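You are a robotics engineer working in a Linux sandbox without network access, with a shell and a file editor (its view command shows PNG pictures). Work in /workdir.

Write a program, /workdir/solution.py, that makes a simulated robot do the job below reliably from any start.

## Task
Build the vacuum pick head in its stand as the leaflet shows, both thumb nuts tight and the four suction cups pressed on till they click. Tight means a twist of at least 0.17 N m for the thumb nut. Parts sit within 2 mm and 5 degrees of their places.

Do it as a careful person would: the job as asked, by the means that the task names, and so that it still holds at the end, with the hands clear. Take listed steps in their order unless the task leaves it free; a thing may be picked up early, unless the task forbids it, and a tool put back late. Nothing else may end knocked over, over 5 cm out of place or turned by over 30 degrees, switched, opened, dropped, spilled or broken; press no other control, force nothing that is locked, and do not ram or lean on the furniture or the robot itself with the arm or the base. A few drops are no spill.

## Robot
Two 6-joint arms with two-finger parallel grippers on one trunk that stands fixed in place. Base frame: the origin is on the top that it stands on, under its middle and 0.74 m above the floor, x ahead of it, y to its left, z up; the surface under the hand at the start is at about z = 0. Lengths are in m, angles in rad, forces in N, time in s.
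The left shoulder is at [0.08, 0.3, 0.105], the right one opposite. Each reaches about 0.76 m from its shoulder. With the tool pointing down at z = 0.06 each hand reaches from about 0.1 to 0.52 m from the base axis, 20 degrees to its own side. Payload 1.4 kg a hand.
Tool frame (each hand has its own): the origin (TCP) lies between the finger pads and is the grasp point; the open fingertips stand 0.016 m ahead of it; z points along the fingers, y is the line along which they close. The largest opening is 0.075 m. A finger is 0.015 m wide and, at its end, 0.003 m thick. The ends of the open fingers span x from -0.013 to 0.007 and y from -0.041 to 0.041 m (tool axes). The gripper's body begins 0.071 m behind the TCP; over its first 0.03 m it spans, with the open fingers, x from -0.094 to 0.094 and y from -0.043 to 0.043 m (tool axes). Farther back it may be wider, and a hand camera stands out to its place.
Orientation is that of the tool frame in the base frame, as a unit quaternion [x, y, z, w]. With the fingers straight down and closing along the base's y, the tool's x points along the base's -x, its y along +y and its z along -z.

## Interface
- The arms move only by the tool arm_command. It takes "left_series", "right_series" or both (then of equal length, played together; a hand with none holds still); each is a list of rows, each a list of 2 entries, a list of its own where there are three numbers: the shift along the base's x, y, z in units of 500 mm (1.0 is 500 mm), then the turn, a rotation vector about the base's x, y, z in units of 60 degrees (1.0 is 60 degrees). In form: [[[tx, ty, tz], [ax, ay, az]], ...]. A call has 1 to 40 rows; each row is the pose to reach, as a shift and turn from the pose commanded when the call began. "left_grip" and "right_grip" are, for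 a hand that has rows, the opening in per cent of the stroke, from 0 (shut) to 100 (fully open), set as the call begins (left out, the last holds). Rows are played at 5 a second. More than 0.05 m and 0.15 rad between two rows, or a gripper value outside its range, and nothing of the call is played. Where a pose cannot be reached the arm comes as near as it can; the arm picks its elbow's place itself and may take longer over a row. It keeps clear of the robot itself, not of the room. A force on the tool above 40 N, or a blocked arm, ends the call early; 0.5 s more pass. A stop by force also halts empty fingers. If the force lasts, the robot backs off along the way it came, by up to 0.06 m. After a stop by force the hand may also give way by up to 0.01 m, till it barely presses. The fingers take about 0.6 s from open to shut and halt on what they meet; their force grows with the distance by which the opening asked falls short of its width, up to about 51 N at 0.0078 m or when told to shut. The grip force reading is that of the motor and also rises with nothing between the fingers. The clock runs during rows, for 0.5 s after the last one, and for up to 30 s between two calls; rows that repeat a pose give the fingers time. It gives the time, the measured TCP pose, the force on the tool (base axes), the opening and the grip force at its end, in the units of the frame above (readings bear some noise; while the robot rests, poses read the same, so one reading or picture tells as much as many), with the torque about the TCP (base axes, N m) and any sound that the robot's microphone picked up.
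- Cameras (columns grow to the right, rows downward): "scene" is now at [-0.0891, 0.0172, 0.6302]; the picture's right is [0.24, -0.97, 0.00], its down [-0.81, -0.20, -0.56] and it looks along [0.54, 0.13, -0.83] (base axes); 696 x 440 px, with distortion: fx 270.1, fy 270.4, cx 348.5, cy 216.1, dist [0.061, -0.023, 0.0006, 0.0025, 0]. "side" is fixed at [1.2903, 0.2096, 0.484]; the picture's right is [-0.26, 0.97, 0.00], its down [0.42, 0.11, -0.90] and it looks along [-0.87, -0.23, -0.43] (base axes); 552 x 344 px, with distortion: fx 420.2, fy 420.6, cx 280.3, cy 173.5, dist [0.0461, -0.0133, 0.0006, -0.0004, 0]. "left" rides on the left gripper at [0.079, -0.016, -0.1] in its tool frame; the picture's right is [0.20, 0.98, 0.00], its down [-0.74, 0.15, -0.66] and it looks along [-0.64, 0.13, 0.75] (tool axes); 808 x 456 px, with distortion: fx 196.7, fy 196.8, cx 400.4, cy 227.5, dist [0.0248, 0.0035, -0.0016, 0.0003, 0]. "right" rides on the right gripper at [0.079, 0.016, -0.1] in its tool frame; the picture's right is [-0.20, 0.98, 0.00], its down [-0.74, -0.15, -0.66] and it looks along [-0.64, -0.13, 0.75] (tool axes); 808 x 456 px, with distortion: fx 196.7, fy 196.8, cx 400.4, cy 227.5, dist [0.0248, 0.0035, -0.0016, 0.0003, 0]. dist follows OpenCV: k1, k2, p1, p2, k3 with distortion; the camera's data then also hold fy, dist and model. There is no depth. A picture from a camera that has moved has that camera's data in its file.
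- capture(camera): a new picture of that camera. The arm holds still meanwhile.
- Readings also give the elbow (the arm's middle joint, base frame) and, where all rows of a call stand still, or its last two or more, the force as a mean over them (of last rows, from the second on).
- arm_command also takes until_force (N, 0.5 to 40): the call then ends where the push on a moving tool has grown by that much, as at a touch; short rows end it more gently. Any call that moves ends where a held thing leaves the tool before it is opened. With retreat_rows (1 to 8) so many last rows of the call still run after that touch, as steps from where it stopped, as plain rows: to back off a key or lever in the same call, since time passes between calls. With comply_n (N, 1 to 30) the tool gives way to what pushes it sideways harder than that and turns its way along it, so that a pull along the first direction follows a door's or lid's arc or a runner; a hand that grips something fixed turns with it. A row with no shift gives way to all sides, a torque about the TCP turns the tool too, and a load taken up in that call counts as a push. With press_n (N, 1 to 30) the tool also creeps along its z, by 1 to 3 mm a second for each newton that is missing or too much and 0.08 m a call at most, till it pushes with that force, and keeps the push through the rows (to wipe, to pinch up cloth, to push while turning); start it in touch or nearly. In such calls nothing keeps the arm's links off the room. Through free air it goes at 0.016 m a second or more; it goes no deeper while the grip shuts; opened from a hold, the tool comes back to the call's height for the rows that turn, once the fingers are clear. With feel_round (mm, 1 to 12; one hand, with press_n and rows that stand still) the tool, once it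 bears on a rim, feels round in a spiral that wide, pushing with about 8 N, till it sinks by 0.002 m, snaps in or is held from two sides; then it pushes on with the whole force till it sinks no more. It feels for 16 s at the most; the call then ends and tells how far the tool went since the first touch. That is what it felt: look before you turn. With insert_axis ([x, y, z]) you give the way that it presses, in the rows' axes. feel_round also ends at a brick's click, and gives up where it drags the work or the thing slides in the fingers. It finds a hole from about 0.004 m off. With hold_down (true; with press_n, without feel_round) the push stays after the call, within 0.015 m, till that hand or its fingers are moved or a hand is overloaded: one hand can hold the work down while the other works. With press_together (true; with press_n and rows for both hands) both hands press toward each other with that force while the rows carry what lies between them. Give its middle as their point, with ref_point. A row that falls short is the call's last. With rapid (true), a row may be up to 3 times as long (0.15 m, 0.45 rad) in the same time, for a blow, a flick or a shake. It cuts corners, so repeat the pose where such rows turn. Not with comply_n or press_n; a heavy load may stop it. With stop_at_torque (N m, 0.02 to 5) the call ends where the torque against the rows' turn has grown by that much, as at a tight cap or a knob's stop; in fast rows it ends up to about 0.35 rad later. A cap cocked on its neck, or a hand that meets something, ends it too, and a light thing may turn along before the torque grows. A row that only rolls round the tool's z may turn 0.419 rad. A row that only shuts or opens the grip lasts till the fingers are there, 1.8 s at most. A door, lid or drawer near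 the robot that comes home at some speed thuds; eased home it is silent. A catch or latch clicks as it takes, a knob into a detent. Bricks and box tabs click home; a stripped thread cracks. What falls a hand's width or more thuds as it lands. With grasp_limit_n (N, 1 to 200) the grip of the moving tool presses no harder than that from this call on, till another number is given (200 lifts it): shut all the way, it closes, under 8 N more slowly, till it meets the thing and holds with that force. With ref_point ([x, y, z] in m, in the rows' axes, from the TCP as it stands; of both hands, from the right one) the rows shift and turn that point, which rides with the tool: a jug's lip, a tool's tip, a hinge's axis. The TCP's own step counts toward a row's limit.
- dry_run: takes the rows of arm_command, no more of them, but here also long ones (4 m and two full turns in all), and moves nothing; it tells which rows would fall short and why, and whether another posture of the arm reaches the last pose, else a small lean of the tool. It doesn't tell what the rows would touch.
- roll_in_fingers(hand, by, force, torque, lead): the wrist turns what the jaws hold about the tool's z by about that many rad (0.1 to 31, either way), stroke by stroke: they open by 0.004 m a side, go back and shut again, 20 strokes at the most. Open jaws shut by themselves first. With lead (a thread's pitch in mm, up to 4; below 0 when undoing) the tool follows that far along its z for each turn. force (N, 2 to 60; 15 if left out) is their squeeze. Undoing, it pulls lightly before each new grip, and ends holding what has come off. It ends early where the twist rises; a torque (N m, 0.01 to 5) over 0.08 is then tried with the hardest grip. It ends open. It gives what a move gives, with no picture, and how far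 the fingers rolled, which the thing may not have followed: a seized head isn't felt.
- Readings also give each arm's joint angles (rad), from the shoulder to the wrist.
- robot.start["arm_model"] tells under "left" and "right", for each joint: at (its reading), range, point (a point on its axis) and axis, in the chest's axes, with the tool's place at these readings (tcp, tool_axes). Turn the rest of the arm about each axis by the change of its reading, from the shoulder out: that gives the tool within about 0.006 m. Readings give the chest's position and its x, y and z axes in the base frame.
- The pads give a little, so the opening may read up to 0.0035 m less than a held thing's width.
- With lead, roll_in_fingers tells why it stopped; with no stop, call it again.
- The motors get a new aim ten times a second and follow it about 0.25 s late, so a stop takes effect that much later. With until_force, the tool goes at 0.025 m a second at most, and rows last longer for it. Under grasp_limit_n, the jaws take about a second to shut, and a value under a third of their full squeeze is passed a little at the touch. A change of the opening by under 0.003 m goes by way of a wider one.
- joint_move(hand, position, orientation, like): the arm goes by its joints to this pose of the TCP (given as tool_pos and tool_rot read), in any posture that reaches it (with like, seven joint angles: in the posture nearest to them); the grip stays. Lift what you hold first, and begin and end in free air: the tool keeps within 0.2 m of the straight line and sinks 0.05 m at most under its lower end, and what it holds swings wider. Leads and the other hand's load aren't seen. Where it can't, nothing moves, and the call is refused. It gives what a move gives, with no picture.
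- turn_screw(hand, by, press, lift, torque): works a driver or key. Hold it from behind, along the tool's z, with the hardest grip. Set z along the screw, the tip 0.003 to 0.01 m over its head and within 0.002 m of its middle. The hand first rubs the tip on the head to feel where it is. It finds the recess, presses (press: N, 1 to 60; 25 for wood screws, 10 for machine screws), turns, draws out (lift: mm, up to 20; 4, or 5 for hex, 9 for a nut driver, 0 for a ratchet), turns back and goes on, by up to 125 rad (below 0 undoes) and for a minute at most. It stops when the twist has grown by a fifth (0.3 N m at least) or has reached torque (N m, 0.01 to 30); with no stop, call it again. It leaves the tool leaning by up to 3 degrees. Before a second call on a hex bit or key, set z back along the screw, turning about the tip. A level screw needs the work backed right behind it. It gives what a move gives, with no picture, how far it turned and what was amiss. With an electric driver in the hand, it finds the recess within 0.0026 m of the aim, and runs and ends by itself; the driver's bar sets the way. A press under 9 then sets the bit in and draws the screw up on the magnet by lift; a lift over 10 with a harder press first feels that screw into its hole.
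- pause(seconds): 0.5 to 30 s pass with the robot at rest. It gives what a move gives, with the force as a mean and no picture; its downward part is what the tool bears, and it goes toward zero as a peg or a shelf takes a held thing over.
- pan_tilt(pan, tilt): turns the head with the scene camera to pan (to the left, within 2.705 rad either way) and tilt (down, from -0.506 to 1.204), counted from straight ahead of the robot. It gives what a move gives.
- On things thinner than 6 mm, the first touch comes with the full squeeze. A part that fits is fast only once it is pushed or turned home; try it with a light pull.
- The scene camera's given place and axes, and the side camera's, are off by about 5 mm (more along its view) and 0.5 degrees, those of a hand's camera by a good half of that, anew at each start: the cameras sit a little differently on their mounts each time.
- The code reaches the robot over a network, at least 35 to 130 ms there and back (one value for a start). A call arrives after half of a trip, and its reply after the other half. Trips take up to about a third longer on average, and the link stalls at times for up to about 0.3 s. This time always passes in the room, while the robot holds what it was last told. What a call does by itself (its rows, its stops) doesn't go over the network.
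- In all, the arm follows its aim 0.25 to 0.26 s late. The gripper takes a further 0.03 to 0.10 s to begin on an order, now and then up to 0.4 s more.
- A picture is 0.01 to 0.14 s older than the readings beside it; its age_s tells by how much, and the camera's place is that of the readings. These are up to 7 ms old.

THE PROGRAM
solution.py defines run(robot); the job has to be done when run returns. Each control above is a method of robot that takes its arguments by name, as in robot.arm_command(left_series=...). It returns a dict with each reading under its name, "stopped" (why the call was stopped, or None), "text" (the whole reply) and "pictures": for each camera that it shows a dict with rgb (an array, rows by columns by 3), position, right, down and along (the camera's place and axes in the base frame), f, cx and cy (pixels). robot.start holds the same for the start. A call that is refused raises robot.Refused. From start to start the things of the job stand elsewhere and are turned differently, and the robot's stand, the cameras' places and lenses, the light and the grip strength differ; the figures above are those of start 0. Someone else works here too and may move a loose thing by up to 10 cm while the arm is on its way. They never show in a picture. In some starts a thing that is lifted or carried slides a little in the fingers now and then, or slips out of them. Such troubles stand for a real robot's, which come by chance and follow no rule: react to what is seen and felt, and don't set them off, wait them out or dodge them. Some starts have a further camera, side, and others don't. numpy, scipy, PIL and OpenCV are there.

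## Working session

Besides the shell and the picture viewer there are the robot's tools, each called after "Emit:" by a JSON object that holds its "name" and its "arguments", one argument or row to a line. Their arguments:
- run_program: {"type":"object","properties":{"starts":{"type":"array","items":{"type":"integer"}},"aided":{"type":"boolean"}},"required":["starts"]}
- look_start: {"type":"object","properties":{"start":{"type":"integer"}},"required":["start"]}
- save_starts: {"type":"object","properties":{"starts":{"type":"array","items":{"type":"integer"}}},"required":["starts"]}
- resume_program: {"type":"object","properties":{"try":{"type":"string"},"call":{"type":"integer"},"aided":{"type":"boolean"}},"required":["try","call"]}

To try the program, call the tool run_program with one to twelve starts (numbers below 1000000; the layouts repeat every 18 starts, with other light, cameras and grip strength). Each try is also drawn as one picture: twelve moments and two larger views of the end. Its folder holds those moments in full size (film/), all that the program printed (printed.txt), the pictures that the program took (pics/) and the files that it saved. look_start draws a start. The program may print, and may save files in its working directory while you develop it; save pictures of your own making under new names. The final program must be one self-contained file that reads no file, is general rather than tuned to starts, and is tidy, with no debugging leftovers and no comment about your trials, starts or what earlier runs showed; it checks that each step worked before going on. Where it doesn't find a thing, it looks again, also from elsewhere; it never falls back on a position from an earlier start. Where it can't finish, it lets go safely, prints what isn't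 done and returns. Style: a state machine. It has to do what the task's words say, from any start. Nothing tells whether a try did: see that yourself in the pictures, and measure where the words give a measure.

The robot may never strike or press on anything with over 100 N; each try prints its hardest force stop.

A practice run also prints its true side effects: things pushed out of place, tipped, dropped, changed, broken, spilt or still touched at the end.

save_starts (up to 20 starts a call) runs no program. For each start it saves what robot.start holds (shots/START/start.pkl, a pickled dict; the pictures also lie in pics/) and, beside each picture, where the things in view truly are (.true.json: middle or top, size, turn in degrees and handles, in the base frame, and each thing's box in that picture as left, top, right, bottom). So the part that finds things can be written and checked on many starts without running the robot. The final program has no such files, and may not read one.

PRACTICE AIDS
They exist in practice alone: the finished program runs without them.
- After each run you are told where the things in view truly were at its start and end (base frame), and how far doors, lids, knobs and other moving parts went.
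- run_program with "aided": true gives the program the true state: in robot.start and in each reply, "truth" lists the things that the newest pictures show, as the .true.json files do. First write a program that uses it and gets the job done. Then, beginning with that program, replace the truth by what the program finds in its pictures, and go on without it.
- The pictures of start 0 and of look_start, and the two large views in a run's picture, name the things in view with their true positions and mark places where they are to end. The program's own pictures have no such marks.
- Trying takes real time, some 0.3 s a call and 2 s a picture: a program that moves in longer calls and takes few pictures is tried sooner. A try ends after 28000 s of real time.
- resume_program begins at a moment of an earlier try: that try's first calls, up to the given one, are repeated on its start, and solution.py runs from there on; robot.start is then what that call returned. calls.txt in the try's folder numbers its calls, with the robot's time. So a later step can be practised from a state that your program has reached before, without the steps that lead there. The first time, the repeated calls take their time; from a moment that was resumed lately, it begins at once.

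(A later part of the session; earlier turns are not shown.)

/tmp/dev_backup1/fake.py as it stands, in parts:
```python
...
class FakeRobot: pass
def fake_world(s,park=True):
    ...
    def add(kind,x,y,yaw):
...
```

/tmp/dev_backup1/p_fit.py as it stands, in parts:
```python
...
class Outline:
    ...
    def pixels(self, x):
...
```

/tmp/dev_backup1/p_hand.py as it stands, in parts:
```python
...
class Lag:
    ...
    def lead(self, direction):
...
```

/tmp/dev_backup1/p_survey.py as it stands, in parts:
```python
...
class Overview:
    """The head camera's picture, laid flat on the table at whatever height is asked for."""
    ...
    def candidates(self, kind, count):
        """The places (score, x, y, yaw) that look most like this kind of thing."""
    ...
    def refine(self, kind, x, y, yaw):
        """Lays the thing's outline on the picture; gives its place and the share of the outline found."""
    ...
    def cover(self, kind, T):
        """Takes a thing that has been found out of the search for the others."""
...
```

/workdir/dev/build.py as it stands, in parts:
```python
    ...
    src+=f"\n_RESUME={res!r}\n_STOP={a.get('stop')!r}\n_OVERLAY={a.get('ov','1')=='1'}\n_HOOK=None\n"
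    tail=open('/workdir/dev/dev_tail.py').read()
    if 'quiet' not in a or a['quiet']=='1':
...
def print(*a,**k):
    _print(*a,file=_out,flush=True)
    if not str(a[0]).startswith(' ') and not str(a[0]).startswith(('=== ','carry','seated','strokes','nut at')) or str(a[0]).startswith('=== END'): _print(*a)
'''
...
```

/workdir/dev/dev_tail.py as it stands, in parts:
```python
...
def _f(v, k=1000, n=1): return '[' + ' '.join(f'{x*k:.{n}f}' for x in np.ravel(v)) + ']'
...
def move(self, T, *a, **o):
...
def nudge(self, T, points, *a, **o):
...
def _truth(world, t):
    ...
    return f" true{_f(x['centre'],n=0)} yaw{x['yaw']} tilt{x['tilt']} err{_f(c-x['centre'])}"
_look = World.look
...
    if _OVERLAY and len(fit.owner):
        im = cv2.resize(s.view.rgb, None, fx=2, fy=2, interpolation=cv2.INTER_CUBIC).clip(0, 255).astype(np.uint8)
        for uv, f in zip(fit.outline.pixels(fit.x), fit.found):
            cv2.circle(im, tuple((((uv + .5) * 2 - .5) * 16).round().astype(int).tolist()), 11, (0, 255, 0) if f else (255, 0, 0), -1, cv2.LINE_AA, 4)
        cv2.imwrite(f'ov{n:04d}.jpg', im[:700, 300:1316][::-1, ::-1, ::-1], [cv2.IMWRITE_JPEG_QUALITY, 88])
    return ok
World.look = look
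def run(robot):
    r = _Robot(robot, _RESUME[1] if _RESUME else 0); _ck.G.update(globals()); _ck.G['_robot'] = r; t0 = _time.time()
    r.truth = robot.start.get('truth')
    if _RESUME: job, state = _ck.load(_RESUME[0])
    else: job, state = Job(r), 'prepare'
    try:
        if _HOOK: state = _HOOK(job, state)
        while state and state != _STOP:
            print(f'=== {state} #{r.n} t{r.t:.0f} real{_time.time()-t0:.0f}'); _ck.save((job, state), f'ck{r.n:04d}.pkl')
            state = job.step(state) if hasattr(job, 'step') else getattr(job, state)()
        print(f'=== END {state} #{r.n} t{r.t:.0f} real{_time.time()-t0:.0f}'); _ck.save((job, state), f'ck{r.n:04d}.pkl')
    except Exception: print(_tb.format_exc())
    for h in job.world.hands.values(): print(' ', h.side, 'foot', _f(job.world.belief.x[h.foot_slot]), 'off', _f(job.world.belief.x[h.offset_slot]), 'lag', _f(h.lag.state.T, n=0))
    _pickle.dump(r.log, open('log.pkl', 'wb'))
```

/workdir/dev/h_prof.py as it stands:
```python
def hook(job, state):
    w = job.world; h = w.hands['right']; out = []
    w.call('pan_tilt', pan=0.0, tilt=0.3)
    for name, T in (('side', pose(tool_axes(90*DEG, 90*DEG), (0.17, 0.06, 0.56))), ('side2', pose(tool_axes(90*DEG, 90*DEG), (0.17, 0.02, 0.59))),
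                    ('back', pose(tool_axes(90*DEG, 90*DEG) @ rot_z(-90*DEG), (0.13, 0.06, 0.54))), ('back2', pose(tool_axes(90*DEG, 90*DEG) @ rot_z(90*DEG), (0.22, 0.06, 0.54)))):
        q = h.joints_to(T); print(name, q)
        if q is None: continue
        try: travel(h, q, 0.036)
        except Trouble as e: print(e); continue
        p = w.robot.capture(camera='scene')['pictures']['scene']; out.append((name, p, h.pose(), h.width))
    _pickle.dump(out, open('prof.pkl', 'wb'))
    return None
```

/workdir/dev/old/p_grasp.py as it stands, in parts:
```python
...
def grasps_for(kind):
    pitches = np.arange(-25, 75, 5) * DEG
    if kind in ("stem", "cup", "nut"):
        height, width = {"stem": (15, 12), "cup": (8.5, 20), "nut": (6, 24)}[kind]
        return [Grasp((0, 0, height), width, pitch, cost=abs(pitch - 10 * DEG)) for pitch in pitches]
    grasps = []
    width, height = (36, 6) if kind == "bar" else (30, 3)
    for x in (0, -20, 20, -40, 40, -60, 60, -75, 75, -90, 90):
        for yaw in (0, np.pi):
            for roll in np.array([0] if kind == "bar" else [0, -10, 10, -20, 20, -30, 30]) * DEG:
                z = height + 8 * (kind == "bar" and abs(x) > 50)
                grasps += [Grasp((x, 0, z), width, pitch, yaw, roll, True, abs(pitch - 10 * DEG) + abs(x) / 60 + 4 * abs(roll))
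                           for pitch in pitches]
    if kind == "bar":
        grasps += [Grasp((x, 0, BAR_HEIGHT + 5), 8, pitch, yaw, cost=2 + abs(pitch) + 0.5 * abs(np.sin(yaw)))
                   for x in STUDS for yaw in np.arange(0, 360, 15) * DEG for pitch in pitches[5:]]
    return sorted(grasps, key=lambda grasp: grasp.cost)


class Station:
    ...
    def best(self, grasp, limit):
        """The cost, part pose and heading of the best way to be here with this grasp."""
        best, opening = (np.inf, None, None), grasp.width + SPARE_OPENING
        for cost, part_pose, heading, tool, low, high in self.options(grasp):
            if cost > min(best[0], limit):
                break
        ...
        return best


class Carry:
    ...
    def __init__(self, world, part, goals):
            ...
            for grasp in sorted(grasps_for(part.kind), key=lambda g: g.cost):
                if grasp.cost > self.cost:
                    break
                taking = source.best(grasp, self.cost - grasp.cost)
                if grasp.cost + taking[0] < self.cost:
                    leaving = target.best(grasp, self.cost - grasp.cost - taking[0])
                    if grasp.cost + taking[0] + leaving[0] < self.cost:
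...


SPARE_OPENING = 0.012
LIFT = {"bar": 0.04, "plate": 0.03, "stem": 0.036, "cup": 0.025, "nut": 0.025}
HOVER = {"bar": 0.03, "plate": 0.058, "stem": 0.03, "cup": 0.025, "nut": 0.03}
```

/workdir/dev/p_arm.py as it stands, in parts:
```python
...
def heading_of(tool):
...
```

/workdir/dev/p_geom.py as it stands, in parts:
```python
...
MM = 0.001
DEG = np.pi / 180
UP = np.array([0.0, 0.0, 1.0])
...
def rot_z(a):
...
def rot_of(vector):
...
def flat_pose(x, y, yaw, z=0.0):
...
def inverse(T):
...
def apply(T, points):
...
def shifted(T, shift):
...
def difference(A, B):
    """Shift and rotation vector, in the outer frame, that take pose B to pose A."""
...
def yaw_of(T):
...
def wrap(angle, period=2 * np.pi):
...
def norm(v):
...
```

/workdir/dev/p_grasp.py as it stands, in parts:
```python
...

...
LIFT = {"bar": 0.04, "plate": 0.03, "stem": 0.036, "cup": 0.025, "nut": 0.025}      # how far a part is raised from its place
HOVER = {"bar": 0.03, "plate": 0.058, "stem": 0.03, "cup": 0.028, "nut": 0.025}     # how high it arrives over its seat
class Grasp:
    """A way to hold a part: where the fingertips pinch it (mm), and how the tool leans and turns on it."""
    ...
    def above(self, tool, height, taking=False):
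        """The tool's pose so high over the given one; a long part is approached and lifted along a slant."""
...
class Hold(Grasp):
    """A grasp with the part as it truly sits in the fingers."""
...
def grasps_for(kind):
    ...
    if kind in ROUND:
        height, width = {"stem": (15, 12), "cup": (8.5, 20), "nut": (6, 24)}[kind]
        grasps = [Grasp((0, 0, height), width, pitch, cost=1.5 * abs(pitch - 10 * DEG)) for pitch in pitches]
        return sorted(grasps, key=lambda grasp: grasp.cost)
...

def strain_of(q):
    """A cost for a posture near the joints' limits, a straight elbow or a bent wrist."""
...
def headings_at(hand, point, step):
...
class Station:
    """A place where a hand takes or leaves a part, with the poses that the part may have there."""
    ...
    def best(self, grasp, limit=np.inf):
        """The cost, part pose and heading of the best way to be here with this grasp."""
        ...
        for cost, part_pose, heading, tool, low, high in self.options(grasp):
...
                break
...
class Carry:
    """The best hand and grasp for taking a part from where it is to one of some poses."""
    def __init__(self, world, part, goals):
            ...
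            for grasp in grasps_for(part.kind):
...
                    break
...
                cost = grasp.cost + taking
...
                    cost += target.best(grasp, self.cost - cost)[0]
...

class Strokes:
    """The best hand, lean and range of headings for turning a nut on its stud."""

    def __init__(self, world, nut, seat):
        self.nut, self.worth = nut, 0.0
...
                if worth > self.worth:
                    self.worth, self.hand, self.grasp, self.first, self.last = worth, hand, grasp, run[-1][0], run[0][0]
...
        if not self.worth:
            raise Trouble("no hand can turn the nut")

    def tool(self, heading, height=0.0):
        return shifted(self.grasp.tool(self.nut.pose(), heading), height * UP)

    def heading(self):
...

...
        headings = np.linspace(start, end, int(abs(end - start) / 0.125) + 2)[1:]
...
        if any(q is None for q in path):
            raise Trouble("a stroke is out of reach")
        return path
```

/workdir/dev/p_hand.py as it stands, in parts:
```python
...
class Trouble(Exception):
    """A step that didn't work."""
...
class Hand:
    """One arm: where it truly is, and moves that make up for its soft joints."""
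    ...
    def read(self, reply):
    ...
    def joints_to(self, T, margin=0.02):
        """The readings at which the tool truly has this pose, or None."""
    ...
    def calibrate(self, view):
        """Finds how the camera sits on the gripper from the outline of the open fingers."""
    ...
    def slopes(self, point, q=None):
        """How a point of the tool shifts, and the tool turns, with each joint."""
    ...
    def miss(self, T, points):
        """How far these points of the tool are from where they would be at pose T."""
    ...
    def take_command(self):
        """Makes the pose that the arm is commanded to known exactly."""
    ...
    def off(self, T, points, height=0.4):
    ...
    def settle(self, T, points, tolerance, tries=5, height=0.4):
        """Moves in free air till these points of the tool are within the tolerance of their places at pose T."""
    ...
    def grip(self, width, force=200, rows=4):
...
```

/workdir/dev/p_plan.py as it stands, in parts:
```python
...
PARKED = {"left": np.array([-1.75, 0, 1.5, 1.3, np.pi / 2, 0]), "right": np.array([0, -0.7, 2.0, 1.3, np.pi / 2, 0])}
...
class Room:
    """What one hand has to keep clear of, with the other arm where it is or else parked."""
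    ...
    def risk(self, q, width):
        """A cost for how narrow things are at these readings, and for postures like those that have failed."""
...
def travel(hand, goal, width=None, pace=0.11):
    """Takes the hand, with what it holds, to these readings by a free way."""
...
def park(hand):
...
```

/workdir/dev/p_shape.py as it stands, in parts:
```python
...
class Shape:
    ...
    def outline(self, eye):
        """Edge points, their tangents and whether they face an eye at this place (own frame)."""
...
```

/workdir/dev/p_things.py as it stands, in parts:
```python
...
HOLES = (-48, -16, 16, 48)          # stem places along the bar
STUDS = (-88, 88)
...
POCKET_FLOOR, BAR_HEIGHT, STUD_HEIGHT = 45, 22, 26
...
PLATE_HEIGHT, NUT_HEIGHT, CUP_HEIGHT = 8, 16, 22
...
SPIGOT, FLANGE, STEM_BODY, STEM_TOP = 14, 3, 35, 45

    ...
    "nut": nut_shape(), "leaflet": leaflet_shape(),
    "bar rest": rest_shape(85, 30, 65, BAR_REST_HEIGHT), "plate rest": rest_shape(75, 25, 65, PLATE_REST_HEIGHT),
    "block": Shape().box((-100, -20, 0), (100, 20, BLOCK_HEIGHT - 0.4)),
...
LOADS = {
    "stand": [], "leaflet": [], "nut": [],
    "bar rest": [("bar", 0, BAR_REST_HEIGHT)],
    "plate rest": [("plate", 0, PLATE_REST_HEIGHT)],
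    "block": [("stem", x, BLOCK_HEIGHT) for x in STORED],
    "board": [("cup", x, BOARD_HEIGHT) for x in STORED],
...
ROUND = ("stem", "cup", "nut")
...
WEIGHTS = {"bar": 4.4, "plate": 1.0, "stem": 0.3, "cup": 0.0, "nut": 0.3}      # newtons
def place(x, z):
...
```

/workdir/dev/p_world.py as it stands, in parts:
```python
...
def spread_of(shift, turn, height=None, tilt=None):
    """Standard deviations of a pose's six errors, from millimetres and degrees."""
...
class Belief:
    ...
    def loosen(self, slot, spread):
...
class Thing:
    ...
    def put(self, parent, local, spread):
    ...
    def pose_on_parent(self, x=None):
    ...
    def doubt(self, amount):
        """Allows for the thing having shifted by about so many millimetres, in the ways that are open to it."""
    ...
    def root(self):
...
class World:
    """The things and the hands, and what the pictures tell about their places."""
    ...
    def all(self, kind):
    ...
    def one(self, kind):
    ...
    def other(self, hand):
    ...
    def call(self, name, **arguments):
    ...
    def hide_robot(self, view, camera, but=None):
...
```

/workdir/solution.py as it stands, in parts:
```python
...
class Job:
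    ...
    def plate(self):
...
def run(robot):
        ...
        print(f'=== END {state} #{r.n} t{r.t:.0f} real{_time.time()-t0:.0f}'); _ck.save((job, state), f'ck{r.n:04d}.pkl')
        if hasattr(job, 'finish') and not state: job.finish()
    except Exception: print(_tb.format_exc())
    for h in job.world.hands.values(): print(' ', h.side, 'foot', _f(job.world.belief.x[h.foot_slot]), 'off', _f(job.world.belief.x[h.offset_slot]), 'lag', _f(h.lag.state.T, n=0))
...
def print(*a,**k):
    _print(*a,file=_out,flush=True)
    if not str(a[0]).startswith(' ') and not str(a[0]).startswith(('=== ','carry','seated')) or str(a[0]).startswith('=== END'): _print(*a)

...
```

```bash
cd /workdir/dev; python3 - <<'E'
s=open('p_grasp.py').read()
a=s.index('class Strokes:');
s=s[:a]+'''class Strokes:
    """The best hand, lean and range of headings for turning a nut on its stud."""

    def __init__(self, world, nut, seat):
        self.nut, self.worth = nut, 0.0
        for hand, pitch in product(world.hands.values(), np.r_[0:56:5] * DEG):
            grasp = Grasp((0, 0, min(7 + 6 * pitch, 11.5)), 24, pitch)
            room, run, ease = Room(hand, but=[nut], parked=True), [], np.cos(pitch)
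            for heading in headings_at(hand, seat[:3, 3], 5) if STROKE_ANGLE * ease > 1.2 * self.worth else ():
                q = hand.joints_to(grasp.tool(seat, heading), 0.05)
                cost = np.inf if q is None or q[2] < 0.72 else strain_of(q) + room.risk(q, NUT_OPENING)
                run = (run + [(heading, cost)])[-round(STROKE_ANGLE / (5 * DEG)) - 1:] if cost < 4 else []
                worth = (run[-1][0] - run[0][0]) * ease / (1 + 0.2 * np.mean([c for _, c in run])) if len(run) > 3 else 0
                if worth > self.worth:
                    self.worth, self.hand, self.grasp, self.first, self.last = worth, hand, grasp, run[-1][0], run[0][0]
                    self.easiest = min(run[3:], key=lambda item: item[1])[0]
        if not self.worth:
            raise Trouble("no hand can turn the nut")

    def tool(self, heading, height=0.0):
        return shifted(self.grasp.tool(self.nut.pose(), heading), height * UP)

    def heading(self):
        return self.easiest + wrap(heading_of(self.hand.pose()) - self.easiest)

    def path(self, end, lead=0.0):
        """Readings for a swing round the nut to this heading, with the fingers following a thread of this lead."""
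        start = self.heading()
        headings = np.linspace(start, end, int(abs(end - start) / 0.125) + 2)[1:]
        path = [self.hand.joints_to(self.tool(h, lead * (h - start) / (2 * np.pi)), 0.0) for h in headings]
        if any(q is None for q in path):
            raise Trouble("a stroke is out of reach")
        return path
'''
s=s.replace("SPARE_OPENING = 0.012\n","SPARE_OPENING, NUT_OPENING, STROKE_ANGLE = 0.012, 0.034, 170 * DEG\n")
s=s.replace("cost=abs(pitch - 10 * DEG)) for pitch in pitches]","cost=1.5 * abs(pitch - 10 * DEG)) for pitch in pitches]")
s=s.replace('''                if grasp.cost > self.cost:
                    break
                taking, _, heading = source.best(grasp, self.cost - grasp.cost)
                cost = grasp.cost + taking
                if cost < self.cost:''','''                if grasp.cost + 2 * LEAST_COST > self.cost:
                    break
                taking, _, heading = source.best(grasp, self.cost - grasp.cost - LEAST_COST)
                cost = grasp.cost + taking
                if cost + LEAST_COST < self.cost:''')
s=s.replace("            if cost > min(best[0], limit):","            if cost + 0.3 > min(best[0], limit):")
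s=s.replace("LIFT = {","LEAST_COST = 0.55           # of being anywhere\nLIFT = {")
open('p_grasp.py','w').write(s)
s=open('p_things.py').read()
s=s.replace("SPIGOT, FLANGE,","THREAD_START, THREAD_LEAD = 7.5, 1.25       # a nut's height over the plate when it is put on; its way in one turn\nSPIGOT, FLANGE,")
open('p_things.py','w').write(s)
E
cat > p_job.py <<'E'

# ---------------------------------------------------------------- the job

SEARCH_ORDER = ("leaflet", "stand", "plate rest", "board", "block", "bar rest", "nut")
GRIP = {"bar": 200, "plate": 200, "stem": 30, "cup": 25, "nut": 30}                 # newtons
ENTRY = {"bar": 10, "plate": 42, "stem": SPIGOT, "cup": 10, "nut": 7}               # how high over its seat a part first meets it
LEADING = {"bar": [(-90, 0, 0), (90, 0, 0)], "plate": [(-60, 0, 0), (60, 0, 0)],    # the points of it that have to line up
           "stem": [(0, 0, -SPIGOT)], "cup": [(0, 0, 0)], "nut": [(0, 0, 0)]}
PLATE_TOP = BAR_HEIGHT + FLANGE + PLATE_HEIGHT


class Seat:
    """A place for a part on another thing, or on the table."""

    def __init__(self, parent, local):
        self.parent, self.local = parent, local

    def pose(self):
        return self.local if self.parent is None else self.parent.pose() @ self.local

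    def turned(self):
        return Seat(self.parent, self.local @ pose(rot_z(np.pi)))


class Job:
    """The state machine: each state is a method that returns the name of the next."""

    def __init__(self, robot):
        self.world = World(robot)
        self.seated, self.run_down, self.tight, self.troubles = [], [], [], 0
        self.hand = self.part = self.carry = self.hold = self.seat = self.heading = self.strokes = None

    def step(self, state):
        try:
            return getattr(self, state)()
        except (Trouble, self.world.robot.Refused) as trouble:
            print(f"{state}: {trouble}")
            self.troubles += 1
            return "recover"

    # Finding the things.

    def fold(self, hand, goal):
        count = int(np.abs(goal - hand.q).max() / 0.1) + 2
        hand.follow(list(np.linspace(hand.q, goal, count)[1:]), hold=3)

    def prepare(self):
        world = self.world
        for hand in world.hands.values():
            hand.calibrate(world.view(hand.side))
        for hand in world.hands.values():
            hand.take_command()
            self.fold(hand, np.r_[hand.q[0], PARKED["right"][1:]])
        self.fold(world.hands["left"], PARKED["left"])
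        return "survey"

    def survey(self):
        world = self.world
        world.call("pan_tilt", pan=0.15, tilt=1.03)
        view = world.view("scene")
        world.hide_robot(view, view.told)
        overview = Overview(view, view.told)
        for kind in SEARCH_ORDER:
            found = []
            for score, *guess in overview.candidates(kind, 3):
                at, support = overview.refine(kind, *guess)
                found.append((score + support, score, support, at))
            for total, score, support, at in sorted(found, key=lambda f: -f[0])[:2 if kind == "nut" else 1]:
                print(" ", kind, round(score, 2), round(support, 2), at)
                thing = world.add(kind, None, flat_pose(*at), spread_of(9, 1.0 * (kind != "nut"), 0, 0))
                for load, along, z in LOADS[kind]:
                    world.add(load, thing, place(along, z), spread_of(0.3, 0.3 * (load not in ROUND), 0, 0))
                overview.cover(kind, flat_pose(*at))
        return "choose"

    # Deciding what comes next.

    def done(self, kind):
        return [part for part in self.seated if part.kind == kind]

    def free_places(self, kind, places, height):
        """The seats along the bar that have no such part yet, the farthest from the robot first."""
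        bar = self.world.one("bar")
        seats = [Seat(bar, place(x, height)) for x in places]
        seats = [s for s in seats if all(norm((part.pose() - s.pose())[:2, 3]) > 0.01 for part in self.done(kind))]
        return sorted(seats, key=lambda seat: -norm(seat.pose()[:2, 3] - (0, -0.1)))

    def choose(self):
        """The leaflet's order; the plate rocks on the stems, so both nuts are run down before either is tightened."""
        world, nuts = self.world, self.done("nut")
        if not self.done("bar"):
            return self.plan("bar", Seat(world.one("stand"), place(0, POCKET_FLOOR)))
        if len(self.done("stem")) < 4:
            return self.plan("stem", self.free_places("stem", HOLES, BAR_HEIGHT)[0])
        if not self.done("plate"):
            return self.plan("plate", Seat(world.one("bar"), place(0, BAR_HEIGHT + FLANGE)))
        waiting = [nut for nut in nuts if nut not in self.run_down]
        if not waiting and len(nuts) < 2:
            return self.plan("nut", self.free_places("nut", STUDS, PLATE_TOP + THREAD_START)[-1])
        if len(self.tight) < 2:
            self.part = (waiting or [nut for nut in nuts if nut not in self.tight])[-1]
            return "reach_nut"
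        if len(self.done("cup")) < 4:
            return self.plan("cup", self.free_places("cup", HOLES, BAR_HEIGHT + STEM_BODY)[0])
        return "finish"

    def plan(self, kind, seat):
        """Picks the part of this kind that is easiest to carry to the seat."""
        goals = [seat.pose()] if kind in ROUND else [seat.pose(), seat.turned().pose()]
        carries = []
        for part in self.world.all(kind):
            if part not in self.seated and all(carry.cost > 3 for carry in carries):
                carries.append(Carry(self.world, part, goals))
        carry = min(carries, key=lambda c: c.cost)
        if carry.cost == np.inf:
            raise Trouble(f"no hand can carry the {kind}")
        self.carry, self.hand, self.part, self.seat = carry, carry.hand, carry.part, seat
        g = carry.grasp
        print("carry", kind, carry.hand.side, round(carry.cost, 2), g.at, round(g.pitch / DEG), g.yaw, g.roll, carry.heading)
        return "take"

    # Moving a part.

    def see(self, thing, doubt=4):
        if not self.world.look(self.hand, thing, doubt):
            raise Trouble(f"the {thing.kind} isn't where it was thought to be")

    def line_up(self, thing, goal, points, tolerance):
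        """Looks and corrects till these points of the tool are at their places at the goal."""
        hand = self.hand
        for _ in range(4):
            self.see(thing)
            if hand.off(goal(), points) < tolerance:
                return
            hand.settle(goal(), points, 0.7 * tolerance, 4)
        if hand.off(goal(), points) > tolerance + 0.001:
            raise Trouble("the hand doesn't come to its place")

    def pinch(self, width, force):
        self.hand.grip(0, force, 5)
        if not width - 0.005 < self.hand.width < width + 0.004:
            raise Trouble("the fingers don't hold the part as they should")

    def take(self):
        world, hand, part, carry = self.world, self.hand, self.part, self.carry
        grasp, lift, opening = carry.grasp, LIFT[part.kind], carry.grasp.width + SPARE_OPENING
        park(world.other(hand))
        high = hand.joints_to(carry.tool(0.065), 0.04)
        clear = high is not None and Room(hand).risk(high, opening) < 1.5
        travel(hand, high if clear else hand.joints_to(carry.tool(lift)), opening)
        part.root().doubt(2)
        self.see(part, 12)
        if clear:
            hand.move(carry.tool(lift - 0.003), 0.06)
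            self.see(part)
        hand.settle(carry.tool(lift - 0.006), [grasp.tip], 0.002, 2)
        hand.move(carry.tool(0.001))
        self.line_up(part, carry.tool, [grasp.tip], 0.0012)
        self.pinch(grasp.width, GRIP[part.kind])
        world.look(hand, part, 0)
        self.attach()
        hand.move(grasp.above(hand.pose(), lift, True))
        part.doubt(0.5)
        self.see(part)
        return "bring"

    def attach(self):
        """The part now goes with the hand; the pads have squared it and drawn it to their middle."""
        hand, part, grasp = self.hand, self.part, self.carry.grasp
        local = inverse(hand.pose()) @ part.pose()
        across = local[:3, 1] * np.sign(local[1, 1]) if grasp.flat else np.array([0, 1.0, 0]) - local[1, 2] * local[:3, 2]
        R = rot_of(np.cross(across / norm(across), (0, 1, 0))) @ local[:3, :3]
        part.put(hand, pose(R, apply(local, grasp.at) * (1, 0, 1) - R @ grasp.at), np.zeros(6))
        part.doubt(1)
        hand.held, hand.weight, self.hold = part, WEIGHTS[part.kind], Hold(grasp, part)

    def goal(self, height=0.0):
        """The tool's pose that has the held part so high over its seat."""
        return shifted(self.hold.tool(self.seat.pose(), self.heading), height * UP)

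    def points(self):
        return apply(self.part.pose_on_parent(), np.array(LEADING[self.part.kind]) * MM)

    def heights(self):
        return self.hand.miss(self.goal(), self.points())[:, 2]

    def bring(self):
        hand, part, seat = self.hand, self.part, self.seat
        poses = [seat.pose()] if part.kind in ROUND else [seat.pose(), seat.turned().pose()]
        cost, best, self.heading = Station(hand, part, poses, False).best(self.hold)
        if cost == np.inf:
            raise Trouble(f"the {part.kind} can't be brought to its seat as it is held")
        self.seat = seat if best is poses[0] else seat.turned()
        travel(hand, hand.joints_to(self.goal(HOVER[part.kind])))
        part.doubt(0.5)
        if seat.parent.kind == "bar":
            seat.parent.doubt(0.4)
        self.see(part)
        hand.move(self.goal(ENTRY[part.kind] * MM + 0.007))
        self.see(part)
        return "insert"

    def insert(self):
        hand, entry = self.hand, ENTRY[self.part.kind] * MM
        for _ in range(3):
            hand.nudge(self.goal(entry + 0.004), self.points())
            self.line_up(self.part, lambda: self.goal(entry + 0.003), self.points(), 0.0009)
            if self.lower(0.008 if self.part.kind == "cup" else 0.002):
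                return "press" if self.part.kind == "cup" else "release"
            hand.move(self.goal(entry + 0.007))
            self.part.doubt(1)
            self.see(self.part)
        raise Trouble(f"the {self.part.kind} doesn't go into its seat")

    def push(self, force, step=0.004, sway=(0, 0)):
        """One step down with this force behind it; gives how far the part sank."""
        hand, before = self.hand, self.heights().mean()
        effort = np.r_[sway, -force] @ hand.slopes(self.points().mean(0))[:3]
        hand.move(self.goal(before - step), 0.02, learn=False, effort=effort, hold=1)
        print("   push", force, sway, (self.heights() / MM).round(1))
        return before - self.heights().mean()

    def lower(self, home):
        """Lets the part down; where it catches, pushes harder and sways it. Says whether it got so near to its seat."""
        caught = 0
        for _ in range(30):
            sway = 1.5 * rot_z(caught * np.pi / 2)[:2, 0] * (caught > 2)
            if self.push(2 * min(caught, 3), sway=sway.round(1)) < 0.001:
                caught += 1
                if caught > 6 or caught > 1 and self.heights().max() < home - 0.0005:
                    break
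        self.part.doubt(0.5)
        self.world.look(self.hand)
        print("  depth", (self.heights() / MM).round(1))
        return self.heights().max() < home

    def press(self):
        for force in (6, 9, 12, 15, 18, 21, 24, 27, 30):
            self.push(force, 0.002)
            if "click" in self.world.reply["text"]:
                return "release"
        raise Trouble("the cup doesn't click")

    def release(self):
        world, hand, part, seat = self.world, self.hand, self.part, self.seat
        hand.weight = 0.0
        hand.follow([hand.q + hand.slack], hold=0, learn=False)
        hand.grip(hand.width + SPARE_OPENING, 200, 3)
        hand.held = None
        part.put(seat.parent, seat.local, spread_of(1.0, 0.5, 1.5, 1))
        world.look(hand, part, 0)
        hand.move(shifted(hand.pose(), HOVER[part.kind] * UP))
        self.see(part, 0)
        error = world.belief.x[part.slot]
        print("seated", part.kind, error * 1000)
        if abs(error[2]) > 0.004 or norm(error[3:5]) > 8 * DEG:
            raise Trouble(f"the {part.kind} hasn't stayed in its seat")
        play = flat_pose(error[0], error[1], error[5]) if part.kind == "bar" else pose()
        part.put(seat.parent, seat.local @ play, spread_of(0.4, 0.15, 0.6 if part.kind == "nut" else 0.1, 0.1))
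        self.seated.append(part)
        hand.shunned = []
        return "choose"

    # Turning the nuts.

    def clearance(self):
        """How high the nut stands over the plate."""
        return self.part.pose_on_parent()[2, 3] - PLATE_TOP * MM

    def reach_nut(self):
        world, nut = self.world, self.part
        strokes = self.strokes = Strokes(world, nut, shifted(nut.pose(), -self.clearance() * UP))
        hand = self.hand = strokes.hand
        print("strokes", hand.side, round(strokes.grasp.pitch / DEG), round(strokes.first / DEG), round(strokes.last / DEG), round(strokes.easiest / DEG))
        park(world.other(hand))
        travel(hand, hand.joints_to(strokes.tool(strokes.easiest, 0.022)), NUT_OPENING)
        self.see(nut, 0)
        hand.settle(strokes.tool(strokes.easiest, 0.018), [strokes.grasp.tip], 0.002, 2)
        hand.move(strokes.tool(strokes.easiest, 0.001))
        self.line_up(nut, lambda: strokes.tool(strokes.easiest), [strokes.grasp.tip], 0.0015)
        return "tighten" if nut in self.run_down else "screw"

    def swing_to(self, heading):
        """Takes the open fingers round the nut."""
        hand, strokes = self.hand, self.strokes
        hand.grip(NUT_OPENING, 200, 1)
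        hand.follow(strokes.path(heading), hold=1)
        hand.settle(strokes.tool(heading), [strokes.grasp.tip], 0.0025, 2, 1)

    def stroke(self, angle):
        """Grips the nut and turns it by this angle at most; says whether it turned freely."""
        hand, nut, strokes = self.hand, self.part, self.strokes
        self.swing_to(min(strokes.first, max(strokes.last + angle, strokes.easiest + angle / 2)))
        self.pinch(0.024, 20)
        start = strokes.heading()
        free = hand.follow(strokes.path(max(start - angle, strokes.last), THREAD_LEAD * MM), hold=1, learn=False, stop_at_torque=0.2)
        nut.local = shifted(nut.local, THREAD_LEAD * MM * (strokes.heading() - start) / (2 * np.pi) * UP)
        self.world.belief.loosen(nut.slot[2:3], [0.06 * MM])
        print("   stroke", free, round((start - strokes.heading()) / DEG), round(self.clearance() / MM, 2))
        return free

    def screw(self):
        """Runs the nut down till it is just clear of the plate."""
        turned = 0.0
        for _ in range(90):
            angle = (self.clearance() - 0.0008) / (THREAD_LEAD * MM) * 2 * np.pi
            if angle < 0.5:
                self.run_down.append(self.part)
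                return "tighten" if len(self.run_down) == 2 else "leave_nut"
            free = self.stroke(angle)
            turned += min(angle, self.strokes.first - self.strokes.last)
            if not free or turned > min(5.0, angle - 0.5):
                self.see(self.part, 0)
                turned = 0.0
        raise Trouble("the nut doesn't go down")

    def tighten(self):
        for _ in range(24):
            if not self.stroke(np.pi) and self.twist():
                self.tight.append(self.part)
                return "leave_nut"
        raise Trouble("the nut doesn't get tight")

    def twist(self):
        """Twists the nut with a known torque and a firm grip; says whether it holds against that."""
        hand, strokes = self.hand, self.strokes
        self.swing_to(strokes.easiest)
        self.pinch(0.024, 45)
        for torque in (0.05, 0.1, 0.15, 0.2, 0.25, 0.3, 0.35, 0.4, 0.4):
            before = strokes.heading()
            path = [hand.joints_to(pose(rot_z(-0.005) @ hand.pose()[:3, :3], self.part.pose()[:3, 3] + rot_z(-0.005) @ (hand.pose() - self.part.pose())[:3, 3]), 0.0)]
            hand.follow(path, hold=2, learn=False, effort=-torque * hand.slopes(strokes.grasp.tip)[5])
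            print("   twist", torque, round((before - strokes.heading()) / DEG, 1))
            if strokes.easiest - strokes.heading() > 15 * DEG:
                return False
        return before - strokes.heading() < 1.0 * DEG

    def leave_nut(self):
        hand, strokes = self.hand, self.strokes
        hand.follow([hand.q + hand.slack], hold=0, learn=False)
        self.swing_to(strokes.easiest)
        hand.move(strokes.tool(strokes.easiest, 0.022))
        self.see(self.part, 0)
        print("nut at", round(self.clearance() / MM, 2))
        return "choose"

    # When something has gone wrong.

    def recover(self):
        return None

    def finish(self):
        for hand in self.world.hands.values():
            park(hand)
        return None


def run(robot):
    job, state = Job(robot), "prepare"
    while state:
        state = job.step(state)
E
python3 - <<'E'
s=open('/workdir/dev/dev_tail.py').read()
a=s.index('_look = World.look');b=s.index('def run(robot)')
s=s[:a]+'''_look = World.look
def look(self, hand, thing=None, *a, **k):
    p0 = hand.pose(); t0 = _time.process_time(); ok = _look(self, hand, thing, *a, **k); s = self.sight; d = difference(hand.pose(), p0); fit = s.fit; n = self.robot.n
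    sup = ' '.join(f'{t.kind[:2]}{s.support(t):.1f}' for i, t in enumerate(s.things) if fit.share[fit.owner == i].sum() > 12 and norm(t.pose()[:3,3]-hand.pose()[:3,3]) < .13)
    print(f'  #{n} LOOK {hand.side[0]} {ok} sup{fit.support()[0]:.2f} z{fit.surprise:.1f} jump{_f(d[:3])}{_f(d[3:],1/DEG)} {sup} cpu{_time.process_time()-t0:.1f}')
    t = thing or hand.held
    if t is not None:
        print(f'      {"held" if t is hand.held else "sees"} {t.kind} s{s.support(t):.2f} at{_f(t.pose()[:3,3])} up{_f(t.pose()[:2,2],1/DEG)} yaw{yaw_of(t.pose())/DEG:.1f} x{_f(self.belief.x[t.slot])}' + _truth(self, t))
    if _OVERLAY and len(fit.owner):
        im = cv2.resize(s.view.rgb, None, fx=2, fy=2, interpolation=cv2.INTER_CUBIC).clip(0, 255).astype(np.uint8)
        for uv, f in zip(fit.outline.pixels(fit.x), fit.found):
            cv2.circle(im, tuple((((uv + .5) * 2 - .5) * 16).round().astype(int).tolist()), 11, (0, 255, 0) if f else (255, 0, 0), -1, cv2.LINE_AA, 4)
        cv2.imwrite(f'ov{n:04d}.jpg', im[:700, 300:1316][::-1, ::-1, ::-1], [cv2.IMWRITE_JPEG_QUALITY, 88])
    return ok
World.look = look
'''+s[b:]
s=s.replace("        if hasattr(job, 'finish') and not state: job.finish()\n","")
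open('/workdir/dev/dev_tail.py','w').write(s)
s=open('/workdir/dev/build.py').read()
s=s.replace("('=== ','carry','seated')","('=== ','carry','seated','strokes','nut at')")
open('/workdir/dev/build.py','w').write(s)
E
cat > mock.py <<'E'
# a kinematic stand-in for the robot: finds Python errors and planning failures without the simulator
exec(open('/workdir/dev/lib.py').read());exec(open('/workdir/dev/fake.py').read())
import traceback
VERB='-v' in sys.argv
_p=print
def print(*a,**k):
    if VERB or not str(a[0]).startswith((' ','seated','nut at','carry','strokes')): _p(*a,**k)
    elif a[0]=='carry': _p(f'{a[1][:2]}{a[2][0]}{a[3]:.1f}p{a[5]}',end=' ')
    elif a[0]=='strokes': _p(f'T{a[1][0]}p{a[2]}:{a[3]-a[4]}',end=' ')
ROWS=[0,0]
def send(self,aims,width=None,**o):
    ROWS[0]+=len(aims)+3
    w=self.world;w.reply={'text':'click','stopped':None}
    if width is not None: self.width=width if width>0 else (JOB.carry.grasp.width if STATE[0]=='take' else .023)
    self.aim=aims[-1];return True
def follow(self,path,hold=2,learn=True,effort=None,width=None,**o):
    self.send(list(path)+[path[-1]]*hold,width)
    if STATE[0] in('insert','press') and effort is not None:
        old=self.q;self.q=path[-1];d=JOB.heights().min()
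        if d<0: self.q=self.joints_to(shifted(self.pose(),-d*UP),0)
    elif 'stop_at_torque' in o and JOB.clearance()<0: return False
    elif effort is None: self.q=path[-1]
    return True
def look(self,*a,**k): ROWS[1]+=1;return True
Hand.send=send;Hand.follow=follow;World.look=look;Hand.take_command=lambda s:None
for s in [int(a) for a in sys.argv[1:] if a!='-v']:
    w=fake_world(s);w.robot.Refused=KeyError;JOB=Job.__new__(Job);r=FakeRobot();r.start=start(s);Job.__init__(JOB,r);JOB.world=w;t=time.time();ROWS[:]=0,0
    for h in w.hands.values(): h.q=PARKED[h.side].copy();h.aim=h.q
    STATE=['choose'];_p(s,end=': ')
    try:
        while STATE[0]: last=STATE[0];STATE[0]=JOB.step(STATE[0])
    except Exception: traceback.print_exc()
    _p('END',last,f'cpu{time.time()-t:.0f} move{ROWS[0]/5:.0f} looks{ROWS[1]}',flush=True)
E
export OMP_NUM_THREADS=1; (python3 mock.py 0 1 2 3 4 5 6 7 8 > /tmp/a.txt 2>&1 &  python3 mock.py 9 10 11 12 13 14 15 16 17 > /tmp/b.txt 2>&1; wait); cat /tmp/a.txt /tmp/b.txt | cut -c1-330
```

```text
0: bal7.5p65 str1.4p35 bring: the stem can't be brought to its seat as it is held
END recover cpu6 move56 looks16
1: bar3.6p59 str1.4p-15 bring: the stem can't be brought to its seat as it is held
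END recover cpu6 move65 looks19
2: bal2.2p62 stl1.1p5 str1.4p5 bring: the stem can't be brought to its seat as it is held
END recover cpu6 move83 looks27
3: bal2.4p50 stl1.1p5 str1.4p35 bring: the stem can't be brought to its seat as it is held
END recover cpu7 move83 looks27
4: bal1.6p59 stl1.2p30 str1.3p35 bring: the stem can't be brought to its seat as it is held
END recover cpu7 move85 looks27
5: bal2.3p50 stl1.2p30 stl1.4p40 str1.4p-5 bring: the stem can't be brought to its seat as it is held
END recover cpu10 move113 looks38
6: bar5.0p62 str1.7p-15 bring: the stem can't be brought to its seat as it is held
END recover cpu7 move49 looks16
7: bal2.6p59 stl1.2p0 str1.1p25 bring: the stem can't be brought to its seat as it is held
END recover cpu8 move96 looks28
8: bal4.5p68 stl1.2p30 stl1.4p40 str1.3p35 bring: the stem can't be brought to its seat as it is held
END recover cpu12 move115 looks38
9: bal1.1p10 str1.2p30 str1.3p35 str1.2p30 str1.5p15 pll1.2p25 nur1.0p10 Tlp5:170 nur1.5p0 bring: the nut can't be brought to its seat as it is held
END recover cpu29 move467 looks93
10: bar4.3p65 str1.7p-25 bring: the stem can't be brought to its seat as it is held
END recover cpu6 move44 looks16
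11: bal8.4p50 str1.1p25 bring: the stem can't be brought to its seat as it is held
END recover cpu14 move57 looks16
12: bal6.2p53 stl1.2p30 stl1.4p40 stl1.3p-5 stl1.8p20 pll1.7p53 nul1.3p20 Tlp5:170 nur1.4p15 bring: the nut can't be brought to its seat as it is held
END recover cpu23 move420 looks91
13: bal1.1p10 str1.3p-10 str1.3p35 str1.2p30 str1.5p15 pll1.2p15 nur0.9p10 Tlp5:170 nur1.4p20 Tlp5:170 Tlp5:170 cur0.9p15 cur1.4p-15 cur1.5p30 cur1.4p25 END finish cpu48 move944 looks156
14: bal1.1p10 str1.8p25 str1.8p25 str1.7p20 str1.5p15 pll1.6p15 nur1.4p0 Tlp5:170 nur3.8p-25 Tlp5:170 Tlp5:170 cur0.9p0 bring: the cup can't be brought to its seat as it is held
END recover cpu38 move829 looks118
15: bal2.1p59 stl1.3p30 stl1.4p-5 str1.0p20 bring: the stem can't be brought to its seat as it is held
END recover cpu8 move119 looks38
16: bal7.9p62 str1.3p0 bring: the stem can't be brought to its seat as it is held
END recover cpu6 move59 looks16
17: bal6.1p68 stl1.6p20 str1.4p5 bring: the stem can't be brought to its seat as it is held
END recover cpu7 move84 looks27
```

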